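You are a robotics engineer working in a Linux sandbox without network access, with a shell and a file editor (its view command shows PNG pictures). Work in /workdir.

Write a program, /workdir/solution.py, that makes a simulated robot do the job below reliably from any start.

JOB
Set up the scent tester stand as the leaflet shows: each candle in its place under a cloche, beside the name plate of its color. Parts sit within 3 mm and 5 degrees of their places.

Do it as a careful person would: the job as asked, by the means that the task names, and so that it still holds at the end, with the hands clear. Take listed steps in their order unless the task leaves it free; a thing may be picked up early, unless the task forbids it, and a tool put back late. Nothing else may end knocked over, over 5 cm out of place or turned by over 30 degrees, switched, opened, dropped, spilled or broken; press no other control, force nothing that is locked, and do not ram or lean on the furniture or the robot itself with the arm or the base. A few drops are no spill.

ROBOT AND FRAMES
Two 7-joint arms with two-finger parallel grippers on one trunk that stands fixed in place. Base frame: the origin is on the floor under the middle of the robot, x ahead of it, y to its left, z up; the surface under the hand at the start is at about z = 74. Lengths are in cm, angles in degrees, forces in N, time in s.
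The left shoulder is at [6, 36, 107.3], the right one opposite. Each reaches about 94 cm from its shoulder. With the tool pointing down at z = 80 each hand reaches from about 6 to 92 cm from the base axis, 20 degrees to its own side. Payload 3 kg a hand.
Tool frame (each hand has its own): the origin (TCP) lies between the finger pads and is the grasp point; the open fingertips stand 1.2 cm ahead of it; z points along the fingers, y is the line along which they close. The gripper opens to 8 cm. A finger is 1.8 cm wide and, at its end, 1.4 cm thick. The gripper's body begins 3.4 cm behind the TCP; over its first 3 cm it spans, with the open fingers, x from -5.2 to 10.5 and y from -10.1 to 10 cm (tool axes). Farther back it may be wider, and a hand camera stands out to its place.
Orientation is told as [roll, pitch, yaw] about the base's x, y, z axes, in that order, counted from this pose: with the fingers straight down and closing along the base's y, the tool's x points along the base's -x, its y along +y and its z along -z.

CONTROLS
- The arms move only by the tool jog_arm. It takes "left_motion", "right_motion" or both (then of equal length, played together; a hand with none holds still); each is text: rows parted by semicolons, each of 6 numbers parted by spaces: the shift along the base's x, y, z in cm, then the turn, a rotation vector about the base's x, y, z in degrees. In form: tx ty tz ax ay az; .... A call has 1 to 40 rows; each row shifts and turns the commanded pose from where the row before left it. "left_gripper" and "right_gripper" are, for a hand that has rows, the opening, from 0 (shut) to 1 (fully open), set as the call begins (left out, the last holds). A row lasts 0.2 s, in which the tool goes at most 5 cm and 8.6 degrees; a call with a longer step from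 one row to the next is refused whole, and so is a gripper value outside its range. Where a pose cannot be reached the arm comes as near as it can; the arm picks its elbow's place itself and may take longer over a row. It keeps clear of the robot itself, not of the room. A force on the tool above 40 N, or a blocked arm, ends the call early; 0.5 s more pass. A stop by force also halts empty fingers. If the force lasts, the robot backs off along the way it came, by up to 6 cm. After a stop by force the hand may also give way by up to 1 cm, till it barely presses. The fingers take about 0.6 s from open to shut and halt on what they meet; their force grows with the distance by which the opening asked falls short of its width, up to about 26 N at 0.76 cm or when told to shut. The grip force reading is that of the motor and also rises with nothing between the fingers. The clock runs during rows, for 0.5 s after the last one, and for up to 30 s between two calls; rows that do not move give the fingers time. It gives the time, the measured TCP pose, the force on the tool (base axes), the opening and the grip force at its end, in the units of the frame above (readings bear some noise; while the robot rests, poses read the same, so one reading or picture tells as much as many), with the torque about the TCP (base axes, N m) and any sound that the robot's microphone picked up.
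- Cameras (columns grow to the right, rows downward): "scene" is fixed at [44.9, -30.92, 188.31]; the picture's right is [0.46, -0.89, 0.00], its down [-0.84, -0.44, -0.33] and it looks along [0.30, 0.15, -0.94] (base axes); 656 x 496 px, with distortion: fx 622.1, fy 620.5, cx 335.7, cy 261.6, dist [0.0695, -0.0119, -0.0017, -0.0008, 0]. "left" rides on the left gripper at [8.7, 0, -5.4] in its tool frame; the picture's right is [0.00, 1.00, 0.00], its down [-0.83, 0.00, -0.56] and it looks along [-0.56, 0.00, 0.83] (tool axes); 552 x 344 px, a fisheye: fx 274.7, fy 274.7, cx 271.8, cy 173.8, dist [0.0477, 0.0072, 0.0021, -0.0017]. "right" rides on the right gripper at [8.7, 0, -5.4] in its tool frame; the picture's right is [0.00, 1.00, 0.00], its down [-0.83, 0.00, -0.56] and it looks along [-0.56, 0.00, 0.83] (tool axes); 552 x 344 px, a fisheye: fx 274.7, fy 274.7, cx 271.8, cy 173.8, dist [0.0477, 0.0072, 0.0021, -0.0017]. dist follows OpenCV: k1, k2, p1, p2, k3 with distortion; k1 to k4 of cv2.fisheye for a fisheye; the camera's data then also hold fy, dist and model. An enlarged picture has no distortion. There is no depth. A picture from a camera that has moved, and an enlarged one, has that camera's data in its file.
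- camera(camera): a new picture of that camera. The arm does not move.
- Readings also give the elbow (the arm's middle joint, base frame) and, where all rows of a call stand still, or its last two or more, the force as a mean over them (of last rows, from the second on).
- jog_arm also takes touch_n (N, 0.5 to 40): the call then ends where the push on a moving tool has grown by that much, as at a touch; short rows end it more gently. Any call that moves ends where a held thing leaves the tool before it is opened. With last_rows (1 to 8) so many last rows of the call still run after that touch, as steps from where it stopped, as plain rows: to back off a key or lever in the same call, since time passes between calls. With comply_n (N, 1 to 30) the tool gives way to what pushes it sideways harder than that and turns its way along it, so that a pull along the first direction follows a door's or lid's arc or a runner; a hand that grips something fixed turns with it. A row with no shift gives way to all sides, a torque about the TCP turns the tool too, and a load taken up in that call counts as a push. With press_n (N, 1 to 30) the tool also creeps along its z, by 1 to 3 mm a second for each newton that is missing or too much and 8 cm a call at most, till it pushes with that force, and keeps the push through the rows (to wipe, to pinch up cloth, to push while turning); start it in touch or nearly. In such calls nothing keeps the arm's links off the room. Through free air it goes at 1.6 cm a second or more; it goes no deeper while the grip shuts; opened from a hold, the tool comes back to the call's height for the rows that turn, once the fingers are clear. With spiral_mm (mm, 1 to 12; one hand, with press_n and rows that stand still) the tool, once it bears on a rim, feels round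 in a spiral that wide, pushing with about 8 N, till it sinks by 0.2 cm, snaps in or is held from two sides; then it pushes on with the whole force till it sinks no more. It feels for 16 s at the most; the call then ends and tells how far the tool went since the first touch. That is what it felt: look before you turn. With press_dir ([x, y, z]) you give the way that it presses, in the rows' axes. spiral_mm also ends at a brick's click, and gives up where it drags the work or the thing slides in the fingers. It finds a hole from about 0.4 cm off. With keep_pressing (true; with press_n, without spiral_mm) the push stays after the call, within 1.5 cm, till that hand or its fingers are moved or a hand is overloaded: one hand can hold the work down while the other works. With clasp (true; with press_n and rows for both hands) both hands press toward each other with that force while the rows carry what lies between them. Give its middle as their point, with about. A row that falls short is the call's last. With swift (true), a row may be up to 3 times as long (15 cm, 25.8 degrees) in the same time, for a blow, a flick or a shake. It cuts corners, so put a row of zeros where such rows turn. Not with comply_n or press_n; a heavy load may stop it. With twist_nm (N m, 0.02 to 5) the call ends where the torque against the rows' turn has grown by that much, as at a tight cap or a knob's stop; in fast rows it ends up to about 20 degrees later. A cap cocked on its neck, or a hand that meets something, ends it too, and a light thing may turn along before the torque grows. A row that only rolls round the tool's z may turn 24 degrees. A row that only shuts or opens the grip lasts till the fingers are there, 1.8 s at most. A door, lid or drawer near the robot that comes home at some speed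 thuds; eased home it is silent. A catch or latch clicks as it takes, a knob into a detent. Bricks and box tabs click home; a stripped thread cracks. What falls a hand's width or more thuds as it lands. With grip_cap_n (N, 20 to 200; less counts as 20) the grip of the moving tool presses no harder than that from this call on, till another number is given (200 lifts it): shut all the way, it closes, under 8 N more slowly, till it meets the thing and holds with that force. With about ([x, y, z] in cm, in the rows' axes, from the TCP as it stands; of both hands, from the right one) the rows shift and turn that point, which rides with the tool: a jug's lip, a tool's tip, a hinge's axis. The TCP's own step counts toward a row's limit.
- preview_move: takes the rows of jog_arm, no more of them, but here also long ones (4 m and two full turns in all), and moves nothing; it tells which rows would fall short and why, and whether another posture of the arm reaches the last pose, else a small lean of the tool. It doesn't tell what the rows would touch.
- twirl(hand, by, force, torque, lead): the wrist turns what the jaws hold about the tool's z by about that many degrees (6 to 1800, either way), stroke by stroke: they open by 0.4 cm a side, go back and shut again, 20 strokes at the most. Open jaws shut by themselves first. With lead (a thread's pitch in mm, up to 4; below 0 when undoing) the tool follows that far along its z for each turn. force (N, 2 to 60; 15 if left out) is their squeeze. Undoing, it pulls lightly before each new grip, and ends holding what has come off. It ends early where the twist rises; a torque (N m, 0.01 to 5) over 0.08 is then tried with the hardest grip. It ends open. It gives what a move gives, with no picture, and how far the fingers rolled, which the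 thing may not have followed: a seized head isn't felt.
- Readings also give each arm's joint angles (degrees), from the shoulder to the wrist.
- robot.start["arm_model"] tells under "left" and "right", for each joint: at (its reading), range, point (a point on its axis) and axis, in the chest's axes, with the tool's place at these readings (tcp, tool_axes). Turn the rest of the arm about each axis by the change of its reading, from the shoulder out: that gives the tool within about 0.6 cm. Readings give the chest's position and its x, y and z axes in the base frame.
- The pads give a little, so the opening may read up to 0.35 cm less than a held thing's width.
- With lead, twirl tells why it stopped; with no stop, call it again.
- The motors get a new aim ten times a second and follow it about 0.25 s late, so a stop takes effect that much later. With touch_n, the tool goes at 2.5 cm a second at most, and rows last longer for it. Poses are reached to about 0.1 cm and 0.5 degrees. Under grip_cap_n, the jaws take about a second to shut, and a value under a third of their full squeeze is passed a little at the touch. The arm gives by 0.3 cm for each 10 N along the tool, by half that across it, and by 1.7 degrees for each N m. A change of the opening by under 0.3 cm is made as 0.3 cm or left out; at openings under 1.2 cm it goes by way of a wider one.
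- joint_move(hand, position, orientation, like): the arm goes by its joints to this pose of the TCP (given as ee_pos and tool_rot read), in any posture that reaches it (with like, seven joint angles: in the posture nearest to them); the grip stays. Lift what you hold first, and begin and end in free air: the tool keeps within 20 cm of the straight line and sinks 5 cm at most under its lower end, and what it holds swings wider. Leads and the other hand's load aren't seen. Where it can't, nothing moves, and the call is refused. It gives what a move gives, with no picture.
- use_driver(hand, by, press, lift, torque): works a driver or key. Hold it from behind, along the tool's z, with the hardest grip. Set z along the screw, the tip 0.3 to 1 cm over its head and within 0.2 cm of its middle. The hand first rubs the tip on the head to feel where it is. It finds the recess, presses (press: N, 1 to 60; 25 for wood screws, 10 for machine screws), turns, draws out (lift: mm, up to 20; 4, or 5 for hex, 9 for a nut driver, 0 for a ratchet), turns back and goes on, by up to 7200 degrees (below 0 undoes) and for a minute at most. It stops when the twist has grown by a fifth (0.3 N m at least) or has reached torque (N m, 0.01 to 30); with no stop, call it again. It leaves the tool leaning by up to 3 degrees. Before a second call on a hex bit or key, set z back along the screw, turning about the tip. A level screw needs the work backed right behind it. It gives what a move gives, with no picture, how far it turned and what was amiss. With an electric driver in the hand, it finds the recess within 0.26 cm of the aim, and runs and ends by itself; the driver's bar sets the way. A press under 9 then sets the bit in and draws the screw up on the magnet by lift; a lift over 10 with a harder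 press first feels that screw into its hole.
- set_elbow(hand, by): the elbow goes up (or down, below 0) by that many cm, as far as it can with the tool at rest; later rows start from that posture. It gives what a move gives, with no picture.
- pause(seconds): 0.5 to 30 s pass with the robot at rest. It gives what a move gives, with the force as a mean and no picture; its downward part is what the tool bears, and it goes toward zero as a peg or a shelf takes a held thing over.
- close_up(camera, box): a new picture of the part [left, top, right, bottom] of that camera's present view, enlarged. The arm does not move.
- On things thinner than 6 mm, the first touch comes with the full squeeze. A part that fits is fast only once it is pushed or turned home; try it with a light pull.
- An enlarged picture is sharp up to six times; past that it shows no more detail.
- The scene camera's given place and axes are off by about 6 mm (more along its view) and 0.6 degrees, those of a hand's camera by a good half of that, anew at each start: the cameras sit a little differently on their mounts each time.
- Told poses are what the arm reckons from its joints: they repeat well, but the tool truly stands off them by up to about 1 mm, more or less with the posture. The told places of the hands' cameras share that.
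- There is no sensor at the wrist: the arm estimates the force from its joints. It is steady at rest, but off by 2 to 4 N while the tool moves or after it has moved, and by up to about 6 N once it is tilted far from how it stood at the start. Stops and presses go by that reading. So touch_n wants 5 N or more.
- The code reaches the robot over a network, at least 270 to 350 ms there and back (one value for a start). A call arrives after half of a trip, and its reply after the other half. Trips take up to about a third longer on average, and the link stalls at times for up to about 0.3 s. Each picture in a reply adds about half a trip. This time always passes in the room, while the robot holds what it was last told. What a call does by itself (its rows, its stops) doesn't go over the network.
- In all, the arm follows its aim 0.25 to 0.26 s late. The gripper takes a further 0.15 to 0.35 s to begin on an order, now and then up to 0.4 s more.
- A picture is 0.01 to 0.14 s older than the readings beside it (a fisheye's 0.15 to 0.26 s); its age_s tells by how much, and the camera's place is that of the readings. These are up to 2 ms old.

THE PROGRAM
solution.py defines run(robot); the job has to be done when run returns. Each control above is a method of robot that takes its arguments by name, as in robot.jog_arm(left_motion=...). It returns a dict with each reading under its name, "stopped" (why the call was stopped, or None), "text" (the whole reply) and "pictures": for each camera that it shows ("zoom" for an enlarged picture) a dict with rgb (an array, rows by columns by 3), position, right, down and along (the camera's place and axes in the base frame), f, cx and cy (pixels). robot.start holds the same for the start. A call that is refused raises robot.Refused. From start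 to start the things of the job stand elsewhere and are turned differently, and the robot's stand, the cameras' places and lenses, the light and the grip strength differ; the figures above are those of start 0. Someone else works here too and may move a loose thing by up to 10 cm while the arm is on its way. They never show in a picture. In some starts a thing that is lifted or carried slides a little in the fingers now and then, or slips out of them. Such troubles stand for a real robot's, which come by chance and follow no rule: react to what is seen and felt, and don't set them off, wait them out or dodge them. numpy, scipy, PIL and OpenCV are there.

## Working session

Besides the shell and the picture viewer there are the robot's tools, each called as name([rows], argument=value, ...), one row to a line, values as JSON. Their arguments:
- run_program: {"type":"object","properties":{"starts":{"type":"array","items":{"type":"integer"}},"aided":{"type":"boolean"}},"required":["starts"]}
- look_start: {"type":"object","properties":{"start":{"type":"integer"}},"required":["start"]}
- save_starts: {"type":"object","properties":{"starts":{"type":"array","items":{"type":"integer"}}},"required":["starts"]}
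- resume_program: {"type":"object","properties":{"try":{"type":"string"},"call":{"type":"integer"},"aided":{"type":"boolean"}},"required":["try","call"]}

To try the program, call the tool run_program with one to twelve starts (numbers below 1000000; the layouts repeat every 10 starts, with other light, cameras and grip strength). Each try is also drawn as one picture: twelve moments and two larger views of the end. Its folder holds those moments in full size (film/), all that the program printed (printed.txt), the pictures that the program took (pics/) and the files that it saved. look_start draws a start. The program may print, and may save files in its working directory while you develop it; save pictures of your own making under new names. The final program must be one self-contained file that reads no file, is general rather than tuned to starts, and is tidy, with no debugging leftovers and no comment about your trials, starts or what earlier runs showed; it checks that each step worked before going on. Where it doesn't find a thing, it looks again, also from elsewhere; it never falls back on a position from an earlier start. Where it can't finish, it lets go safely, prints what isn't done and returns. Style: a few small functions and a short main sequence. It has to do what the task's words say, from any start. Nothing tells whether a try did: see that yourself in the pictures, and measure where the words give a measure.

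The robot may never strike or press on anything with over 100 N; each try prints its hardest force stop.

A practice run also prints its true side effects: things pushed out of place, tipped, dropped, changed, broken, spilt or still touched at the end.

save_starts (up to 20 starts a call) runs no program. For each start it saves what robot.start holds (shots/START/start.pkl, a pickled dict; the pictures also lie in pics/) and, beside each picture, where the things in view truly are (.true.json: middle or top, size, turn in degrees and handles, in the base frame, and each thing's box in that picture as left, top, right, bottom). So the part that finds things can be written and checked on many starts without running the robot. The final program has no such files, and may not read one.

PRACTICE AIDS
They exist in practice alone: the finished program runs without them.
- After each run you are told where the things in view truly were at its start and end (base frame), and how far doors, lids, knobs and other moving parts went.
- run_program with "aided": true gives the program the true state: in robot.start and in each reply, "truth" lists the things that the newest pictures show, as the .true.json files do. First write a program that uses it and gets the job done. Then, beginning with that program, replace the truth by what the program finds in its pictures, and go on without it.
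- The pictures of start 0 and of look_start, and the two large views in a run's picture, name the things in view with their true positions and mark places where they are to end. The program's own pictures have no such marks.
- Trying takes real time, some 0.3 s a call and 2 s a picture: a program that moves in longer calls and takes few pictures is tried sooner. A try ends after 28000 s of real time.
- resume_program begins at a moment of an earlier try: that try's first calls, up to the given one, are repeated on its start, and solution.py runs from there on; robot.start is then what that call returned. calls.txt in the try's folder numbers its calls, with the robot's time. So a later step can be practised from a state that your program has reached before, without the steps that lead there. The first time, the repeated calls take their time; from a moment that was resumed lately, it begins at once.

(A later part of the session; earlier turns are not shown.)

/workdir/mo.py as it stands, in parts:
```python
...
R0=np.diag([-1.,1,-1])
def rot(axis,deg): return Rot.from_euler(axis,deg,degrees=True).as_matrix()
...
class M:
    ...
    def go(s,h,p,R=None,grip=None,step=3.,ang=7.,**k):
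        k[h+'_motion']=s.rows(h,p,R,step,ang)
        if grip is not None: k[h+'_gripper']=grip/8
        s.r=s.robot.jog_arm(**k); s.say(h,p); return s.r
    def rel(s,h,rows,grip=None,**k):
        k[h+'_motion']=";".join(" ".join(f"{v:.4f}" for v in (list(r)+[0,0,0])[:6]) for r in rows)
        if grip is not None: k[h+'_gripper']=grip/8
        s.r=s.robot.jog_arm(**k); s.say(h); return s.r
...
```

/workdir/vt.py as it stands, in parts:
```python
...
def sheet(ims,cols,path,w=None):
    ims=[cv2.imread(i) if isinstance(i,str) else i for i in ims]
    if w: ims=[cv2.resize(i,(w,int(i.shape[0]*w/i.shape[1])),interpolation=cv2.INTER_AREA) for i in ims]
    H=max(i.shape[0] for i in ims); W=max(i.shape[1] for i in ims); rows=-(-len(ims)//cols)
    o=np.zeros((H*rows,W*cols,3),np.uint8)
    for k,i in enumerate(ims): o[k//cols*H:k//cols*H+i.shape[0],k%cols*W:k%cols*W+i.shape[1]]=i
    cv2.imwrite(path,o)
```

View /workdir/tmp/a.png

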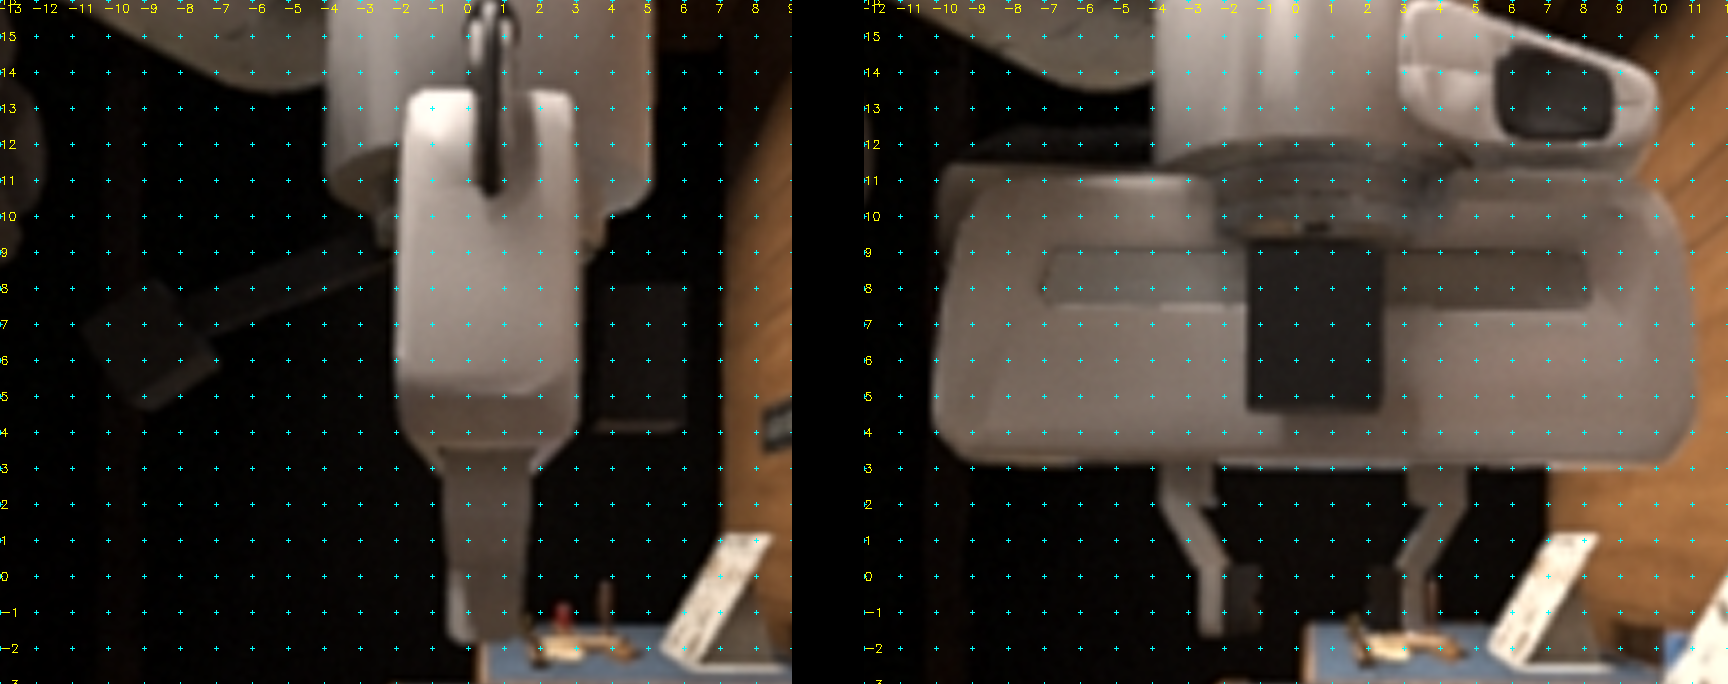

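View /workdir/runs/006_start6/film.png

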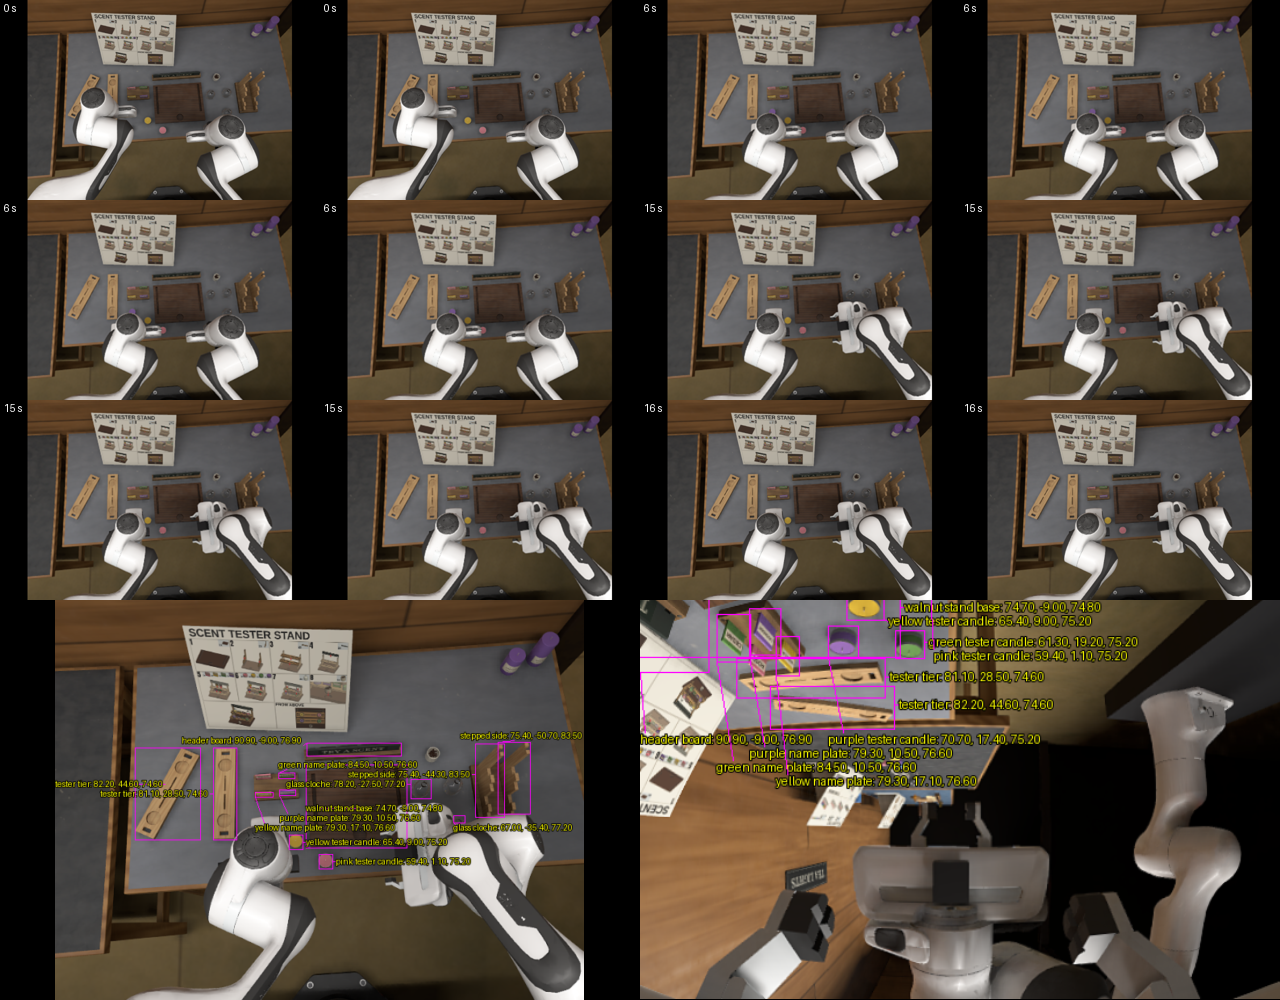

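```bash
cd /workdir; cat > exp.py <<'EOF'
def run(robot):
    m=M(robot)
    m.go('left',[45,35,104],R0)
    R=rot('y',-24)@rot('x',15)@rot('z',90)@R0
    z=R[:,2]; P=np.array([90.3,-17,79.0])
    m.go('right',[70,-22,98],R,grip=3)
    m.go('right',P-6*z,R)
    robot.camera(camera='right')
    m.go('right',P,R,step=1,touch_n=8)
    robot.camera(camera='right')
    for g in (1.6,1.2,0):
        m.rel('right',[[0,0,0]]*4,grip=g)
    robot.camera(camera='right')
    for k in range(5):
        m.rel('right',[[-0.03,0,0.15]]*2+[[0,0,0]]*2)
    m.rel('right',[[-0.3,0,0.5]]*6)
    robot.camera(camera='right')
    m.go('right',[70,-22,95],rot('z',90)@R0)
    robot.camera(camera='right')
    robot.close_up(camera='scene',box=[340,150,449,233])
    # slide the base: press on it with the open fingertips
    m.go('right',[60,-35,100],rot('z',90)@R0)
    m.go('left',[73,-6,84],rot('z',-30)@rot('y',-15)@R0,grip=8)
    m.go('left',[73,-6,76.3],None,step=.5,touch_n=12)
    m.rel('left',[[0,0,0]]*3,press_n=20)
    m.rel('left',[[-0.3,0,0]]*7,press_n=20)
    m.rel('left',[[0,0,2]]*5)
    robot.camera(camera='scene')
EOF
cat mo.py exp.py > solution.py
```

```text
(no output)
```

run_program(starts=[5], aided=true)

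```text
start 5: the program ran to its end; ended at 50 s after 27 calls; force stops 1, the hardest at 50 N; side effects: none; picture: runs/007_start5/film.png
truly, at the start (base frame, cm): walnut stand base middle [74.7, -9.0, 74.8], turned -90.0 degrees; stepped side middle [75.4, -44.3, 83.5], turned -90.0 degrees; stepped side middle [75.4, -50.7, 83.5], turned -90.0 degrees; tester tier middle [76.9, 25.6, 74.6], turned 4.0 degrees; tester tier middle [73.1, 40.1, 74.6], turned -171.0 degrees; header board middle [90.9, -9.0, 76.9], turned -90.0 degrees; purple tester candle middle [72.3, 16.6, 75.2], turned -81.0 degrees; glass cloche middle [64.0, -28.8, 77.2], turned -178.0 degrees; purple name plate middle [79.3, 10.5, 76.6], turned -90.0 degrees; green tester candle middle [61.5, 17.3, 75.2], turned -78.0 degrees; glass cloche middle [61.0, -41.0, 77.2], turned 119.0 degrees; green name plate middle [84.5, 10.5, 76.6], turned -90.0 degrees; yellow tester candle middle [70.9, 8.6, 75.2], turned -88.0 degrees; glass cloche middle [73.1, -28.0, 77.2], turned 40.0 degrees; yellow name plate middle [79.3, 17.1, 76.6], turned -90.0 degrees; pink tester candle middle [62.9, 10.2, 75.2], turned -36.0 degrees
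truly, at the end (base frame, cm): walnut stand base middle [74.5, -9.0, 74.8], turned -90.0 degrees; stepped side middle [75.4, -44.3, 83.5], turned -90.0 degrees; stepped side middle [75.4, -50.7, 83.5], turned -90.0 degrees; tester tier middle [76.9, 25.6, 74.6], turned 4.0 degrees; tester tier middle [73.1, 40.1, 74.6], turned -171.0 degrees; header board middle [90.9, -8.9, 76.9], turned -90.0 degrees; purple tester candle middle [72.3, 16.6, 75.2], turned -81.0 degrees; glass cloche middle [64.0, -28.8, 77.2], turned -178.0 degrees; purple name plate middle [79.3, 10.5, 76.6], turned -90.0 degrees; green tester candle middle [61.5, 17.3, 75.2], turned -78.0 degrees; glass cloche middle [61.0, -41.0, 77.2], turned 119.0 degrees; green name plate middle [84.5, 10.5, 76.6], turned -90.0 degrees; yellow tester candle middle [70.9, 8.6, 75.2], turned -88.0 degrees; glass cloche middle [73.1, -28.0, 77.2], turned 40.0 degrees; yellow name plate middle [79.3, 17.1, 76.6], turned -90.0 degrees; pink tester candle middle [62.9, 10.2, 75.2], turned -36.0 degrees
17, -0.32, -0.01] gap 8.0 0.1  
r 5.7 [70.13, -21.96, 97.92] [-24.7, -13.7, 96.3] F [-0.3, 1.9, 0.6] T [0.0, -0.09, -0.19] gap 3.01 0.1  
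r 8.2 [87.85, -18.54, 84.41] [-24.5, -13.6, 96.2] F [0.3, 1.9, 2.3] T [-0.11, 0.09, -0.22] gap 3.01 0.1  
r 11.9 [90.33, -16.94, 78.94] [-24.6, -13.7, 96.2] F [-0.3, -0.5, 1.0] T [0.06, -0.14, -0.11] gap 3.01 0.2  
r 14.4 [90.33, -16.95, 78.95] [-25.1, -13.4, 96.3] F [-0.4, 1.4, 2.1] T [-0.13, -0.18, -0.13] gap 1.62 0.1  
r 16.3 [90.33, -16.95, 78.96] [-25.1, -13.4, 96.3] F [-0.3, 1.4, 2.1] T [-0.14, -0.17, -0.13] gap 1.22 0.1  
r 18.1 [90.26, -16.95, 78.94] [-24.3, -13.6, 95.9] F [0.9, 1.9, 1.2] T [0.02, 0.45, -0.24] gap 0.93 33.0  
r 20.2 [90.25, -16.95, 78.95] [-24.2, -13.6, 95.8] F [8.3, 3.0, -4.0] T [0.06, 0.44, -0.22] gap 0.93 33.5  
r 21.8 [90.25, -16.95, 78.96] [-24.1, -13.6, 95.8] F [11.9, 3.5, -8.3] T [0.05, 0.45, -0.21] gap 0.92 33.1  
r 23.4 [90.22, -16.97, 79.01] [-24.1, -13.6, 95.9] F [20.7, 5.6, -13.6] T [0.02, 0.43, -0.15] gap 0.92 33.6  
r 25.2 [90.09, -16.87, 80.05] [-24.4, -13.3, 96.4] F [2.0, 4.7, -1.7] T [-0.07, 0.37, -0.12] gap 0.84 32.9  
r 26.8 [90.03, -16.82, 80.32] [-24.3, -13.2, 96.4] F [2.1, 5.6, -1.0] T [-0.2, 0.35, -0.17] gap 0.82 33.2  
r 28.4 [89.79, -16.93, 81.74] [-25.0, -13.4, 96.4] F [-0.6, -2.7, 2.6] T [-0.21, 0.21, -0.29] gap 0.58 32.8 stopped in row 5 (right hand): the force on the tool passed its limit at 50 N (the readings are from after the stop); the commanded pose is now the measured one 
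r 30.4 [85.31, -17.77, 84.53] [-19.4, -10.9, 94.9] F [0.1, -0.1, -1.2] T [0.35, -0.01, -0.24] gap 0.0 23.9 stopped in row 3 (right hand): the held thing left the tool; the commanded pose is now the measured one 
r 34.6 [59.95, -35.07, 100.03] [0.0, -0.1, 89.8] F [1.6, 0.3, -0.5] T [0.25, 0.29, -0.07] gap 0.0 24.5  
l 39.1 [73.03, -6.03, 83.98] [-0.1, -14.9, -29.9] F [-0.3, -0.9, -0.6] T [0.01, -0.2, -0.16] gap 8.0 0.1  
l 43.4 [73.17, -6.18, 77.12] [0.0, -15.0, -29.9] F [-0.3, -0.3, 0.6] T [-0.06, -0.06, 0.0] gap 8.0 0.0 stopped in row 16 (left hand): the force on the tool changed by as much as was asked; the commanded pose now lies on the row's line, as far along as the tool got 
l 44.8 [73.4, -6.32, 77.12] [0.0, -15.3, -29.8] F [-4.8, 3.2, 17.2] T [-0.01, 0.07, 0.06] gap 7.98 0.0  
l 47.1 [72.0, -6.36, 77.12] [0.0, -16.2, -29.8] F [8.7, 2.1, 23.6] T [-0.01, -0.28, -0.06] gap 8.0 0.1  
l 48.9 [71.29, -6.25, 85.41] [-0.1, -15.1, -29.8] F [-0.6, 0.0, -1.0] T [-0.07, -0.13, -0.04] gap 8.0 0.1
```

```bash
cd /workdir; ls runs/007_start5/pics | grep png | tr '\n' ' '; python3 -c "
from vt import *
f=sorted(glob.glob('runs/007_start5/pics/*_right.png'))[1:5]
sheet([np.clip(cv2.imread(x)*1.6,0,255).astype(np.uint8) for x in f],2,'tmp/a.png',w=800)
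"
```

```text
000_left.png 000_right.png 000_scene.png 005_right.png 008_right.png 013_right.png 021_right.png 024_right.png 025_zoom.png 035_scene.png 
```

View /workdir/tmp/a.png

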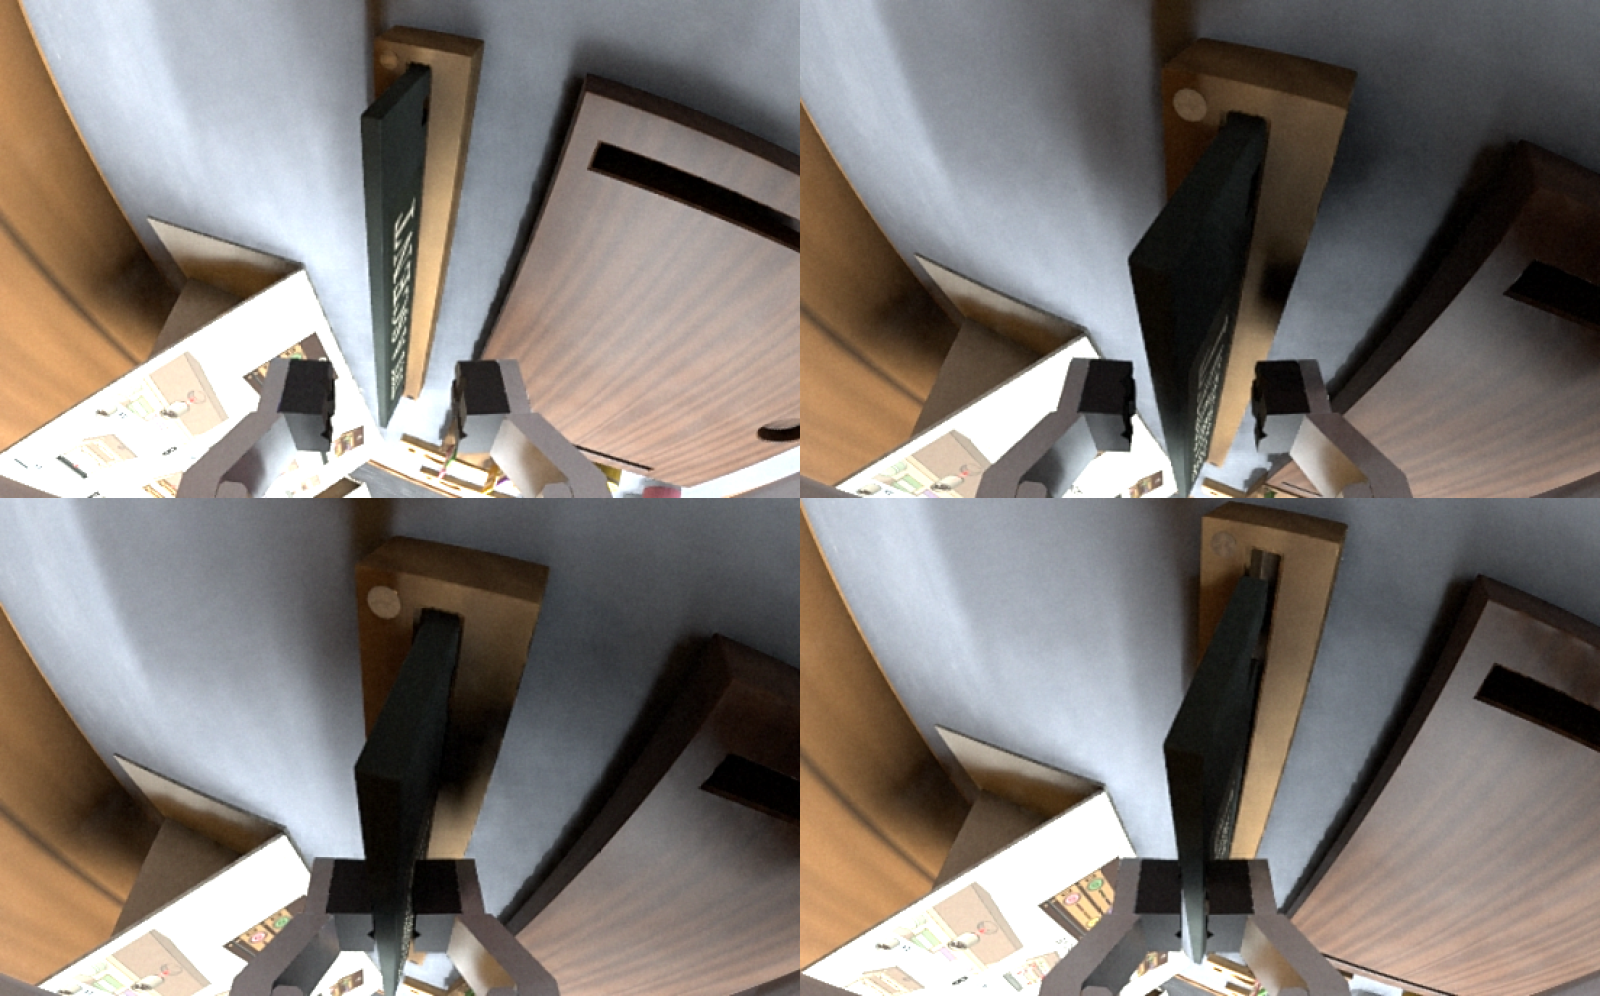

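```bash
cd /workdir
cat >> mo.py <<'EOF'
def span(h,p,R):
    w=np.array(p,float)-20.7*R[:,2]-[6,36 if h=='left' else -36,107.3]; a=w@R[:,2]
    return np.hypot(a,np.sqrt(w@w-a*a)-8.8)
def thing(r,name): return [t for t in r['truth'] if t['name'].startswith(name)]
def show(robot,name,cam='scene'):
    r=robot.camera(camera=cam); print('   ',[(t['centre'],t['yaw'],t['tilt'],t['foot_top_z']) for t in thing(r,name)])
EOF
cat > exp.py <<'EOF'
def run(robot):
    m=M(robot)
    y0=thing(robot.start,'header')[0]['centre'][1]
    m.go('left',[45,35,104],R0)
    P=np.array([90.65,y0,79.2])
    for pitch in range(15,45):
        R=rot('y',-pitch)@rot('x',0)@rot('z',90)@R0
        if span('right',P,R)<71.4: break
    print('pitch',pitch)
    z=R[:,2]
    m.go('right',[70,-22,98],R,grip=3)
    m.go('right',P+[-1,0,4],R)
    m.go('right',P,R,step=1,touch_n=8)
    m.rel('right',[[0,0,0]]*7,grip=0,grip_cap_n=20)
    show(robot,'header','right')
    for k in range(5):
        m.rel('right',[[0,0,0.2]]*2+[[0,0,0]]*2)
        show(robot,'header','right')
    m.rel('right',[[0,0,0.5]]*4)
    show(robot,'header','right')
EOF
cat mo.py exp.py > solution.py
```

```text
(no output)
```

run_program(starts=[5,7], aided=true)

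```text
start 5: the program ran to its end; ended at 28 s after 18 calls; force stops 0; side effects: none; picture: runs/008_start5/film.png
truly, at the start (base frame, cm): walnut stand base middle [74.7, -9.0, 74.8], turned -90.0 degrees; stepped side middle [75.4, -44.3, 83.5], turned -90.0 degrees; stepped side middle [75.4, -50.7, 83.5], turned -90.0 degrees; tester tier middle [76.9, 25.6, 74.6], turned 4.0 degrees; tester tier middle [73.1, 40.1, 74.6], turned -171.0 degrees; header board middle [90.9, -9.0, 76.9], turned -90.0 degrees; purple tester candle middle [72.3, 16.6, 75.2], turned -81.0 degrees; glass cloche middle [64.0, -28.8, 77.2], turned -178.0 degrees; purple name plate middle [79.3, 10.5, 76.6], turned -90.0 degrees; green tester candle middle [61.5, 17.3, 75.2], turned -78.0 degrees; glass cloche middle [61.0, -41.0, 77.2], turned 119.0 degrees; green name plate middle [84.5, 10.5, 76.6], turned -90.0 degrees; yellow tester candle middle [70.9, 8.6, 75.2], turned -88.0 degrees; glass cloche middle [73.1, -28.0, 77.2], turned 40.0 degrees; yellow name plate middle [79.3, 17.1, 76.6], turned -90.0 degrees; pink tester candle middle [62.9, 10.2, 75.2], turned -36.0 degrees
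truly, at the end (base frame, cm): walnut stand base middle [74.7, -9.0, 74.8], turned -90.0 degrees; stepped side middle [75.4, -44.3, 83.5], turned -90.0 degrees; stepped side middle [75.4, -50.7, 83.5], turned -90.0 degrees; tester tier middle [76.9, 25.6, 74.6], turned 4.0 degrees; tester tier middle [73.1, 40.1, 74.6], turned -171.0 degrees; header board middle [90.9, -9.0, 76.9], turned -90.0 degrees; purple tester candle middle [72.3, 16.6, 75.2], turned -81.0 degrees; glass cloche middle [64.0, -28.8, 77.2], turned -178.0 degrees; purple name plate middle [79.3, 10.5, 76.6], turned -90.0 degrees; green tester candle middle [61.5, 17.3, 75.2], turned -78.0 degrees; glass cloche middle [61.0, -41.0, 77.2], turned 119.0 degrees; green name plate middle [84.5, 10.5, 76.6], turned -90.0 degrees; yellow tester candle middle [70.9, 8.6, 75.2], turned -88.0 degrees; glass cloche middle [73.1, -28.0, 77.2], turned 40.0 degrees; yellow name plate middle [79.3, 17.1, 76.6], turned -90.0 degrees; pink tester candle middle [62.9, 10.2, 75.2], turned -36.0 degrees
l 1.9 [45.0, 34.99, 103.99] [-0.1, -0.2, 0.1] F [-1.1, 0.1, -0.7] T [-0.16, -0.3, -0.02] gap 8.0 0.1  
pitch 40
r 5.5 [70.08, -21.86, 98.1] [-40.1, 0.3, 89.8] F [-0.3, 2.0, 0.3] T [0.06, -0.18, -0.36] gap 3.01 0.0  
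r 8.5 [89.61, -9.1, 83.13] [-39.8, -0.1, 90.2] F [-1.0, 0.7, -0.2] T [-0.01, -0.22, -0.27] gap 3.01 0.0  
r 11.0 [90.7, -8.96, 79.27] [-39.9, -0.1, 90.3] F [-0.7, 1.1, 0.9] T [0.03, -0.16, -0.17] gap 3.01 0.0  
r 14.0 [90.61, -8.94, 79.36] [-39.7, 0.1, 90.1] F [-5.9, 0.5, 4.7] T [-0.19, 0.24, -0.29] gap 1.15 18.8  
    [([91.1, -9.0, 76.9], -90.0, 6, [74.6, 79.2])]
r 16.7 [90.74, -8.76, 80.58] [-40.7, -0.3, 90.2] F [0.9, 1.1, 1.4] T [-0.03, -0.26, -0.28] gap 0.0 14.7 stopped in row 4 (right hand): the held thing left the tool; the commanded pose is now the measured one 
    [([91.1, -9.0, 76.9], -90.0, 6, [74.6, 79.2])]
r 18.8 [90.76, -8.8, 80.88] [-40.6, -0.3, 90.2] F [0.1, 2.3, 0.9] T [-0.27, -0.26, -0.32] gap 0.0 14.7  
    [([90.9, -9.0, 76.9], -90.0, 1, [74.6, 79.2])]
r 20.9 [90.75, -8.78, 81.25] [-40.7, -0.3, 90.2] F [-0.9, 1.1, 0.2] T [-0.17, -0.22, -0.32] gap 0.0 14.5  
    [([90.9, -9.0, 76.9], -90.0, 0, [74.6, 79.2])]
r 23.0 [90.73, -8.75, 81.65] [-40.7, -0.3, 90.2] F [0.6, 1.9, 0.1] T [-0.25, -0.13, -0.31] gap 0.0 14.4  
    [([90.9, -9.0, 76.9], -90.0, 0, [74.6, 79.2])]
r 25.1 [90.74, -8.76, 82.07] [-40.6, -0.3, 90.2] F [-0.5, 1.6, 0.7] T [-0.19, -0.06, -0.38] gap 0.0 14.5  
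    [([90.9, -9.0, 76.9], -90.0, 0, [74.6, 79.2])]
r 27.2 [90.73, -8.82, 84.08] [-40.7, -0.3, 90.2] F [-0.4, 1.1, -0.5] T [0.13, -0.31, -0.46] gap 0.0 14.5  
    [([90.9, -9.0, 76.9], -90.0, 0, [74.6, 79.2])]

start 7: the program ran to its end; ended at 30 s after 18 calls; force stops 0; side effects: bar header is still touched; picture: runs/008_start7/film.png
truly, at the start (base frame, cm): walnut stand base middle [74.7, -19.0, 74.8], turned -90.0 degrees; stepped side middle [75.4, -54.3, 83.5], turned -90.0 degrees; stepped side middle [75.4, -60.7, 83.5], turned -90.0 degrees; tester tier middle [74.4, 15.2, 74.6], turned 0.0 degrees; tester tier middle [74.6, 32.4, 74.6], turned -146.0 degrees; header board middle [90.9, -19.0, 76.9], turned -90.0 degrees; purple tester candle middle [64.8, 8.3, 75.2], turned -91.0 degrees; glass cloche middle [60.0, -38.5, 77.2], turned 99.0 degrees; purple name plate middle [79.3, 0.5, 76.6], turned -90.0 degrees; green tester candle middle [59.3, 6.4, 75.2], turned 176.0 degrees; glass cloche middle [59.9, -48.6, 77.2], turned -177.0 degrees; green name plate middle [84.5, 0.5, 76.6], turned -90.0 degrees; yellow tester candle middle [74.5, 3.7, 75.2], turned -107.0 degrees; glass cloche middle [81.7, -38.1, 77.2], turned -95.0 degrees; yellow name plate middle [79.3, 7.1, 76.6], turned -90.0 degrees; pink tester candle middle [62.2, -0.6, 75.2], turned -39.0 degrees
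truly, at the end (base frame, cm): walnut stand base middle [74.7, -19.0, 74.8], turned -90.0 degrees; stepped side middle [75.4, -54.3, 83.5], turned -90.0 degrees; stepped side middle [75.4, -60.7, 83.5], turned -90.0 degrees; tester tier middle [74.4, 15.2, 74.6], turned 0.0 degrees; tester tier middle [74.6, 32.4, 74.6], turned -146.0 degrees; header board middle [91.9, -19.0, 80.3], turned -90.0 degrees; purple tester candle middle [64.8, 8.3, 75.2], turned -91.0 degrees; glass cloche middle [60.0, -38.5, 77.2], turned 99.0 degrees; purple name plate middle [79.3, 0.5, 76.6], turned -90.0 degrees; green tester candle middle [59.3, 6.4, 75.2], turned 176.0 degrees; glass cloche middle [59.9, -48.6, 77.2], turned -177.0 degrees; green name plate middle [84.5, 0.5, 76.6], turned -90.0 degrees; yellow tester candle middle [74.5, 3.7, 75.2], turned -107.0 degrees; glass cloche middle [81.7, -38.1, 77.2], turned -95.0 degrees; yellow name plate middle [79.3, 7.1, 76.6], turned -90.0 degrees; pink tester candle middle [62.2, -0.6, 75.2], turned -39.0 degrees
l 1.9 [44.94, 34.98, 104.02] [-0.1, -0.1, 0.0] F [1.2, -2.6, 0.7] T [0.36, 0.22, -0.03] gap 8.0 0.1  
pitch 23
r 5.6 [70.07, -21.96, 98.06] [-22.9, 0.0, 90.1] F [-0.9, -1.9, 1.6] T [-0.03, -0.09, 0.05] gap 3.0 0.0  
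r 8.3 [89.71, -19.02, 83.27] [-22.8, -0.1, 90.0] F [-0.6, 0.6, 1.5] T [-0.22, -0.09, -0.01] gap 3.0 0.1  
r 10.8 [90.57, -19.05, 79.18] [-23.2, 0.1, 90.0] F [1.6, 0.4, 2.1] T [-0.01, 0.11, 0.09] gap 3.0 0.1  
r 13.9 [90.47, -19.03, 79.16] [-23.1, 0.0, 90.0] F [-3.9, -0.7, 2.9] T [-0.06, 0.25, 0.05] gap 0.9 19.2  
    [([90.8, -19.0, 76.9], -90.0, 3, [74.6, 79.2])]
r 16.1 [90.46, -19.01, 79.38] [-22.8, 0.0, 90.0] F [-3.4, -0.1, 0.7] T [-0.11, 0.5, 0.09] gap 0.86 17.8  
    [([90.8, -19.0, 77.0], -90.0, 3, [74.7, 79.4])]
r 18.4 [90.48, -18.99, 79.77] [-22.9, 0.0, 90.0] F [-3.7, -0.4, -1.1] T [-0.09, 0.35, 0.0] gap 0.86 17.9  
    [([90.9, -19.0, 77.4], -90.0, 3, [75.0, 79.7])]
r 21.2 [90.48, -18.99, 80.26] [-23.1, 0.0, 90.1] F [-3.7, 1.3, 0.1] T [-0.04, 0.06, -0.21] gap 0.84 17.8  
    [([90.9, -19.0, 77.7], -90.0, 2, [75.4, 80.1])]
r 23.9 [90.56, -18.99, 80.73] [-23.0, -0.1, 90.2] F [-3.4, 1.7, 0.7] T [-0.23, 0.23, 0.01] gap 0.78 18.9  
    [([90.9, -19.0, 78.0], -89.0, 1, [75.6, 80.5])]
r 26.6 [90.66, -19.03, 81.09] [-23.3, -0.1, 90.0] F [-1.0, -0.1, 2.0] T [-0.05, -0.03, 0.0] gap 0.5 23.2  
    [([92.0, -19.1, 78.3], -90.0, 27, [75.9, 80.7])]
r 28.8 [90.56, -19.05, 83.16] [-23.3, -0.1, 90.1] F [0.4, 0.2, 0.2] T [-0.04, -0.03, 0.0] gap 0.5 23.2  
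    [([91.9, -19.1, 80.3], -90.0, 27, [78.0, 82.7])]
```

```bash
cd /workdir
python3 -c "
from mo import *
for y in (-9,-11,-13,-14,-16,-19):
  o=[]
  for order in (0,1):
    for roll in (0,15,25,35):
      for th in np.arange(10,50,.5):
        R=(rot('y',-th)@rot('x',roll) if order==0 else rot('x',roll)@rot('y',-th))@rot('z',90)@R0
        t=np.radians(th); g=.6*np.cos(t)+1.1*np.sin(t)
        if span('right',[90.6-1.2*np.sin(t)+g/2*np.cos(t)-.25,y,79.2],R)<71.55: break
      o.append(th)
  print(y,o)
"
```

```text
-9 [np.float64(34.5), np.float64(30.5), np.float64(30.0), np.float64(31.5), np.float64(34.5), np.float64(30.0), np.float64(27.5), np.float64(26.5)]
-11 [np.float64(31.0), np.float64(27.0), np.float64(27.0), np.float64(28.5), np.float64(31.0), np.float64(26.5), np.float64(25.0), np.float64(23.5)]
-13 [np.float64(28.0), np.float64(24.5), np.float64(24.5), np.float64(26.0), np.float64(28.0), np.float64(24.0), np.float64(22.5), np.float64(21.5)]
-14 [np.float64(26.5), np.float64(23.5), np.float64(23.5), np.float64(25.0), np.float64(26.5), np.float64(23.0), np.float64(21.5), np.float64(21.0)]
-16 [np.float64(24.0), np.float64(21.5), np.float64(21.5), np.float64(23.5), np.float64(24.0), np.float64(21.0), np.float64(20.0), np.float64(19.5)]
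-19 [np.float64(21.0), np.float64(19.5), np.float64(19.5), np.float64(21.5), np.float64(21.0), np.float64(18.5), np.float64(18.0), np.float64(18.0)]
```

```bash
cd /workdir; cat > exp.py <<'EOF'
def header(robot,m,off,roll,order,h):
    y0=thing(robot.start,'header')[0]['centre'][1]
    m.go('left',[45,35,104],R0)
    for th in np.arange(10,50,.5):
        R=(rot('y',-th)@rot('x',roll) if order==0 else rot('x',roll)@rot('y',-th))@rot('z',90)@R0
        t=np.radians(th); g=.6*np.cos(t)+1.2*np.sin(t)
        P=np.array([90.6-1.2*np.sin(t)+g/2*np.cos(t)-.2,y0-off,79.2-h])
        if span('right',P,R)<71.55: break
    print('pitch',th,P)
    m.go('right',[70,-22,98],R,grip=3)
    m.go('right',P+[-1,0,4],R)
    m.go('right',P,R,step=1,touch_n=8)
    m.rel('right',[[0,0,0]]*7,grip=0,grip_cap_n=20)
    for k in range(4):
        m.rel('right',[[0,0,0.25]]*2+[[0,0,0]]*2)
        show(robot,'header','right')
    m.rel('right',[[0,0,0.5]]*4)
    show(robot,'header','right')
def drag(robot,m):
    b=thing(robot.start,'walnut')[0]; c=np.array(b['centre']); a=b['yaw']
    m.go('right',[45,-40,104],R0)
    v=rot('z',a)@[0,-8.67,0]
    P=c+v; P[2]=79
    m.go('left',P+[0,0,10],rot('z',-48)@R0,grip=0)
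    m.go('left',P)
    robot.camera(camera='left')
    P[2]=75
    m.go('left',P,step=.5,touch_n=8)
    m.rel('left',[[0,0,0.1]]+[[0,0,0]]*5,grip=2,grip_cap_n=200)
    robot.camera(camera='left')
    m.rel('left',[[-.3,-.15,0]]*10)
    show(robot,'walnut')
    for k in range(3):
        v=rot('z',a+32*k)@[0,8.67,0]
        m.rel('left',[[0,0,0,0,0,2]]*16,about=list(v))
        show(robot,'walnut')
    m.rel('left',[[0,0,0]]*4,grip=0)
    m.rel('left',[[0,0,2]]*5)
def run(robot):
    m=M(robot)
    k=thing(robot.start,'tester tier')[0]['yaw']
    if k==4: header(robot,m,0,18,0,0.3)
    if k==-2: header(robot,m,3,20,0,0.3)
    if k==1: drag(robot,m)
EOF
cat mo.py exp.py > solution.py
```

```text
(no output)
```

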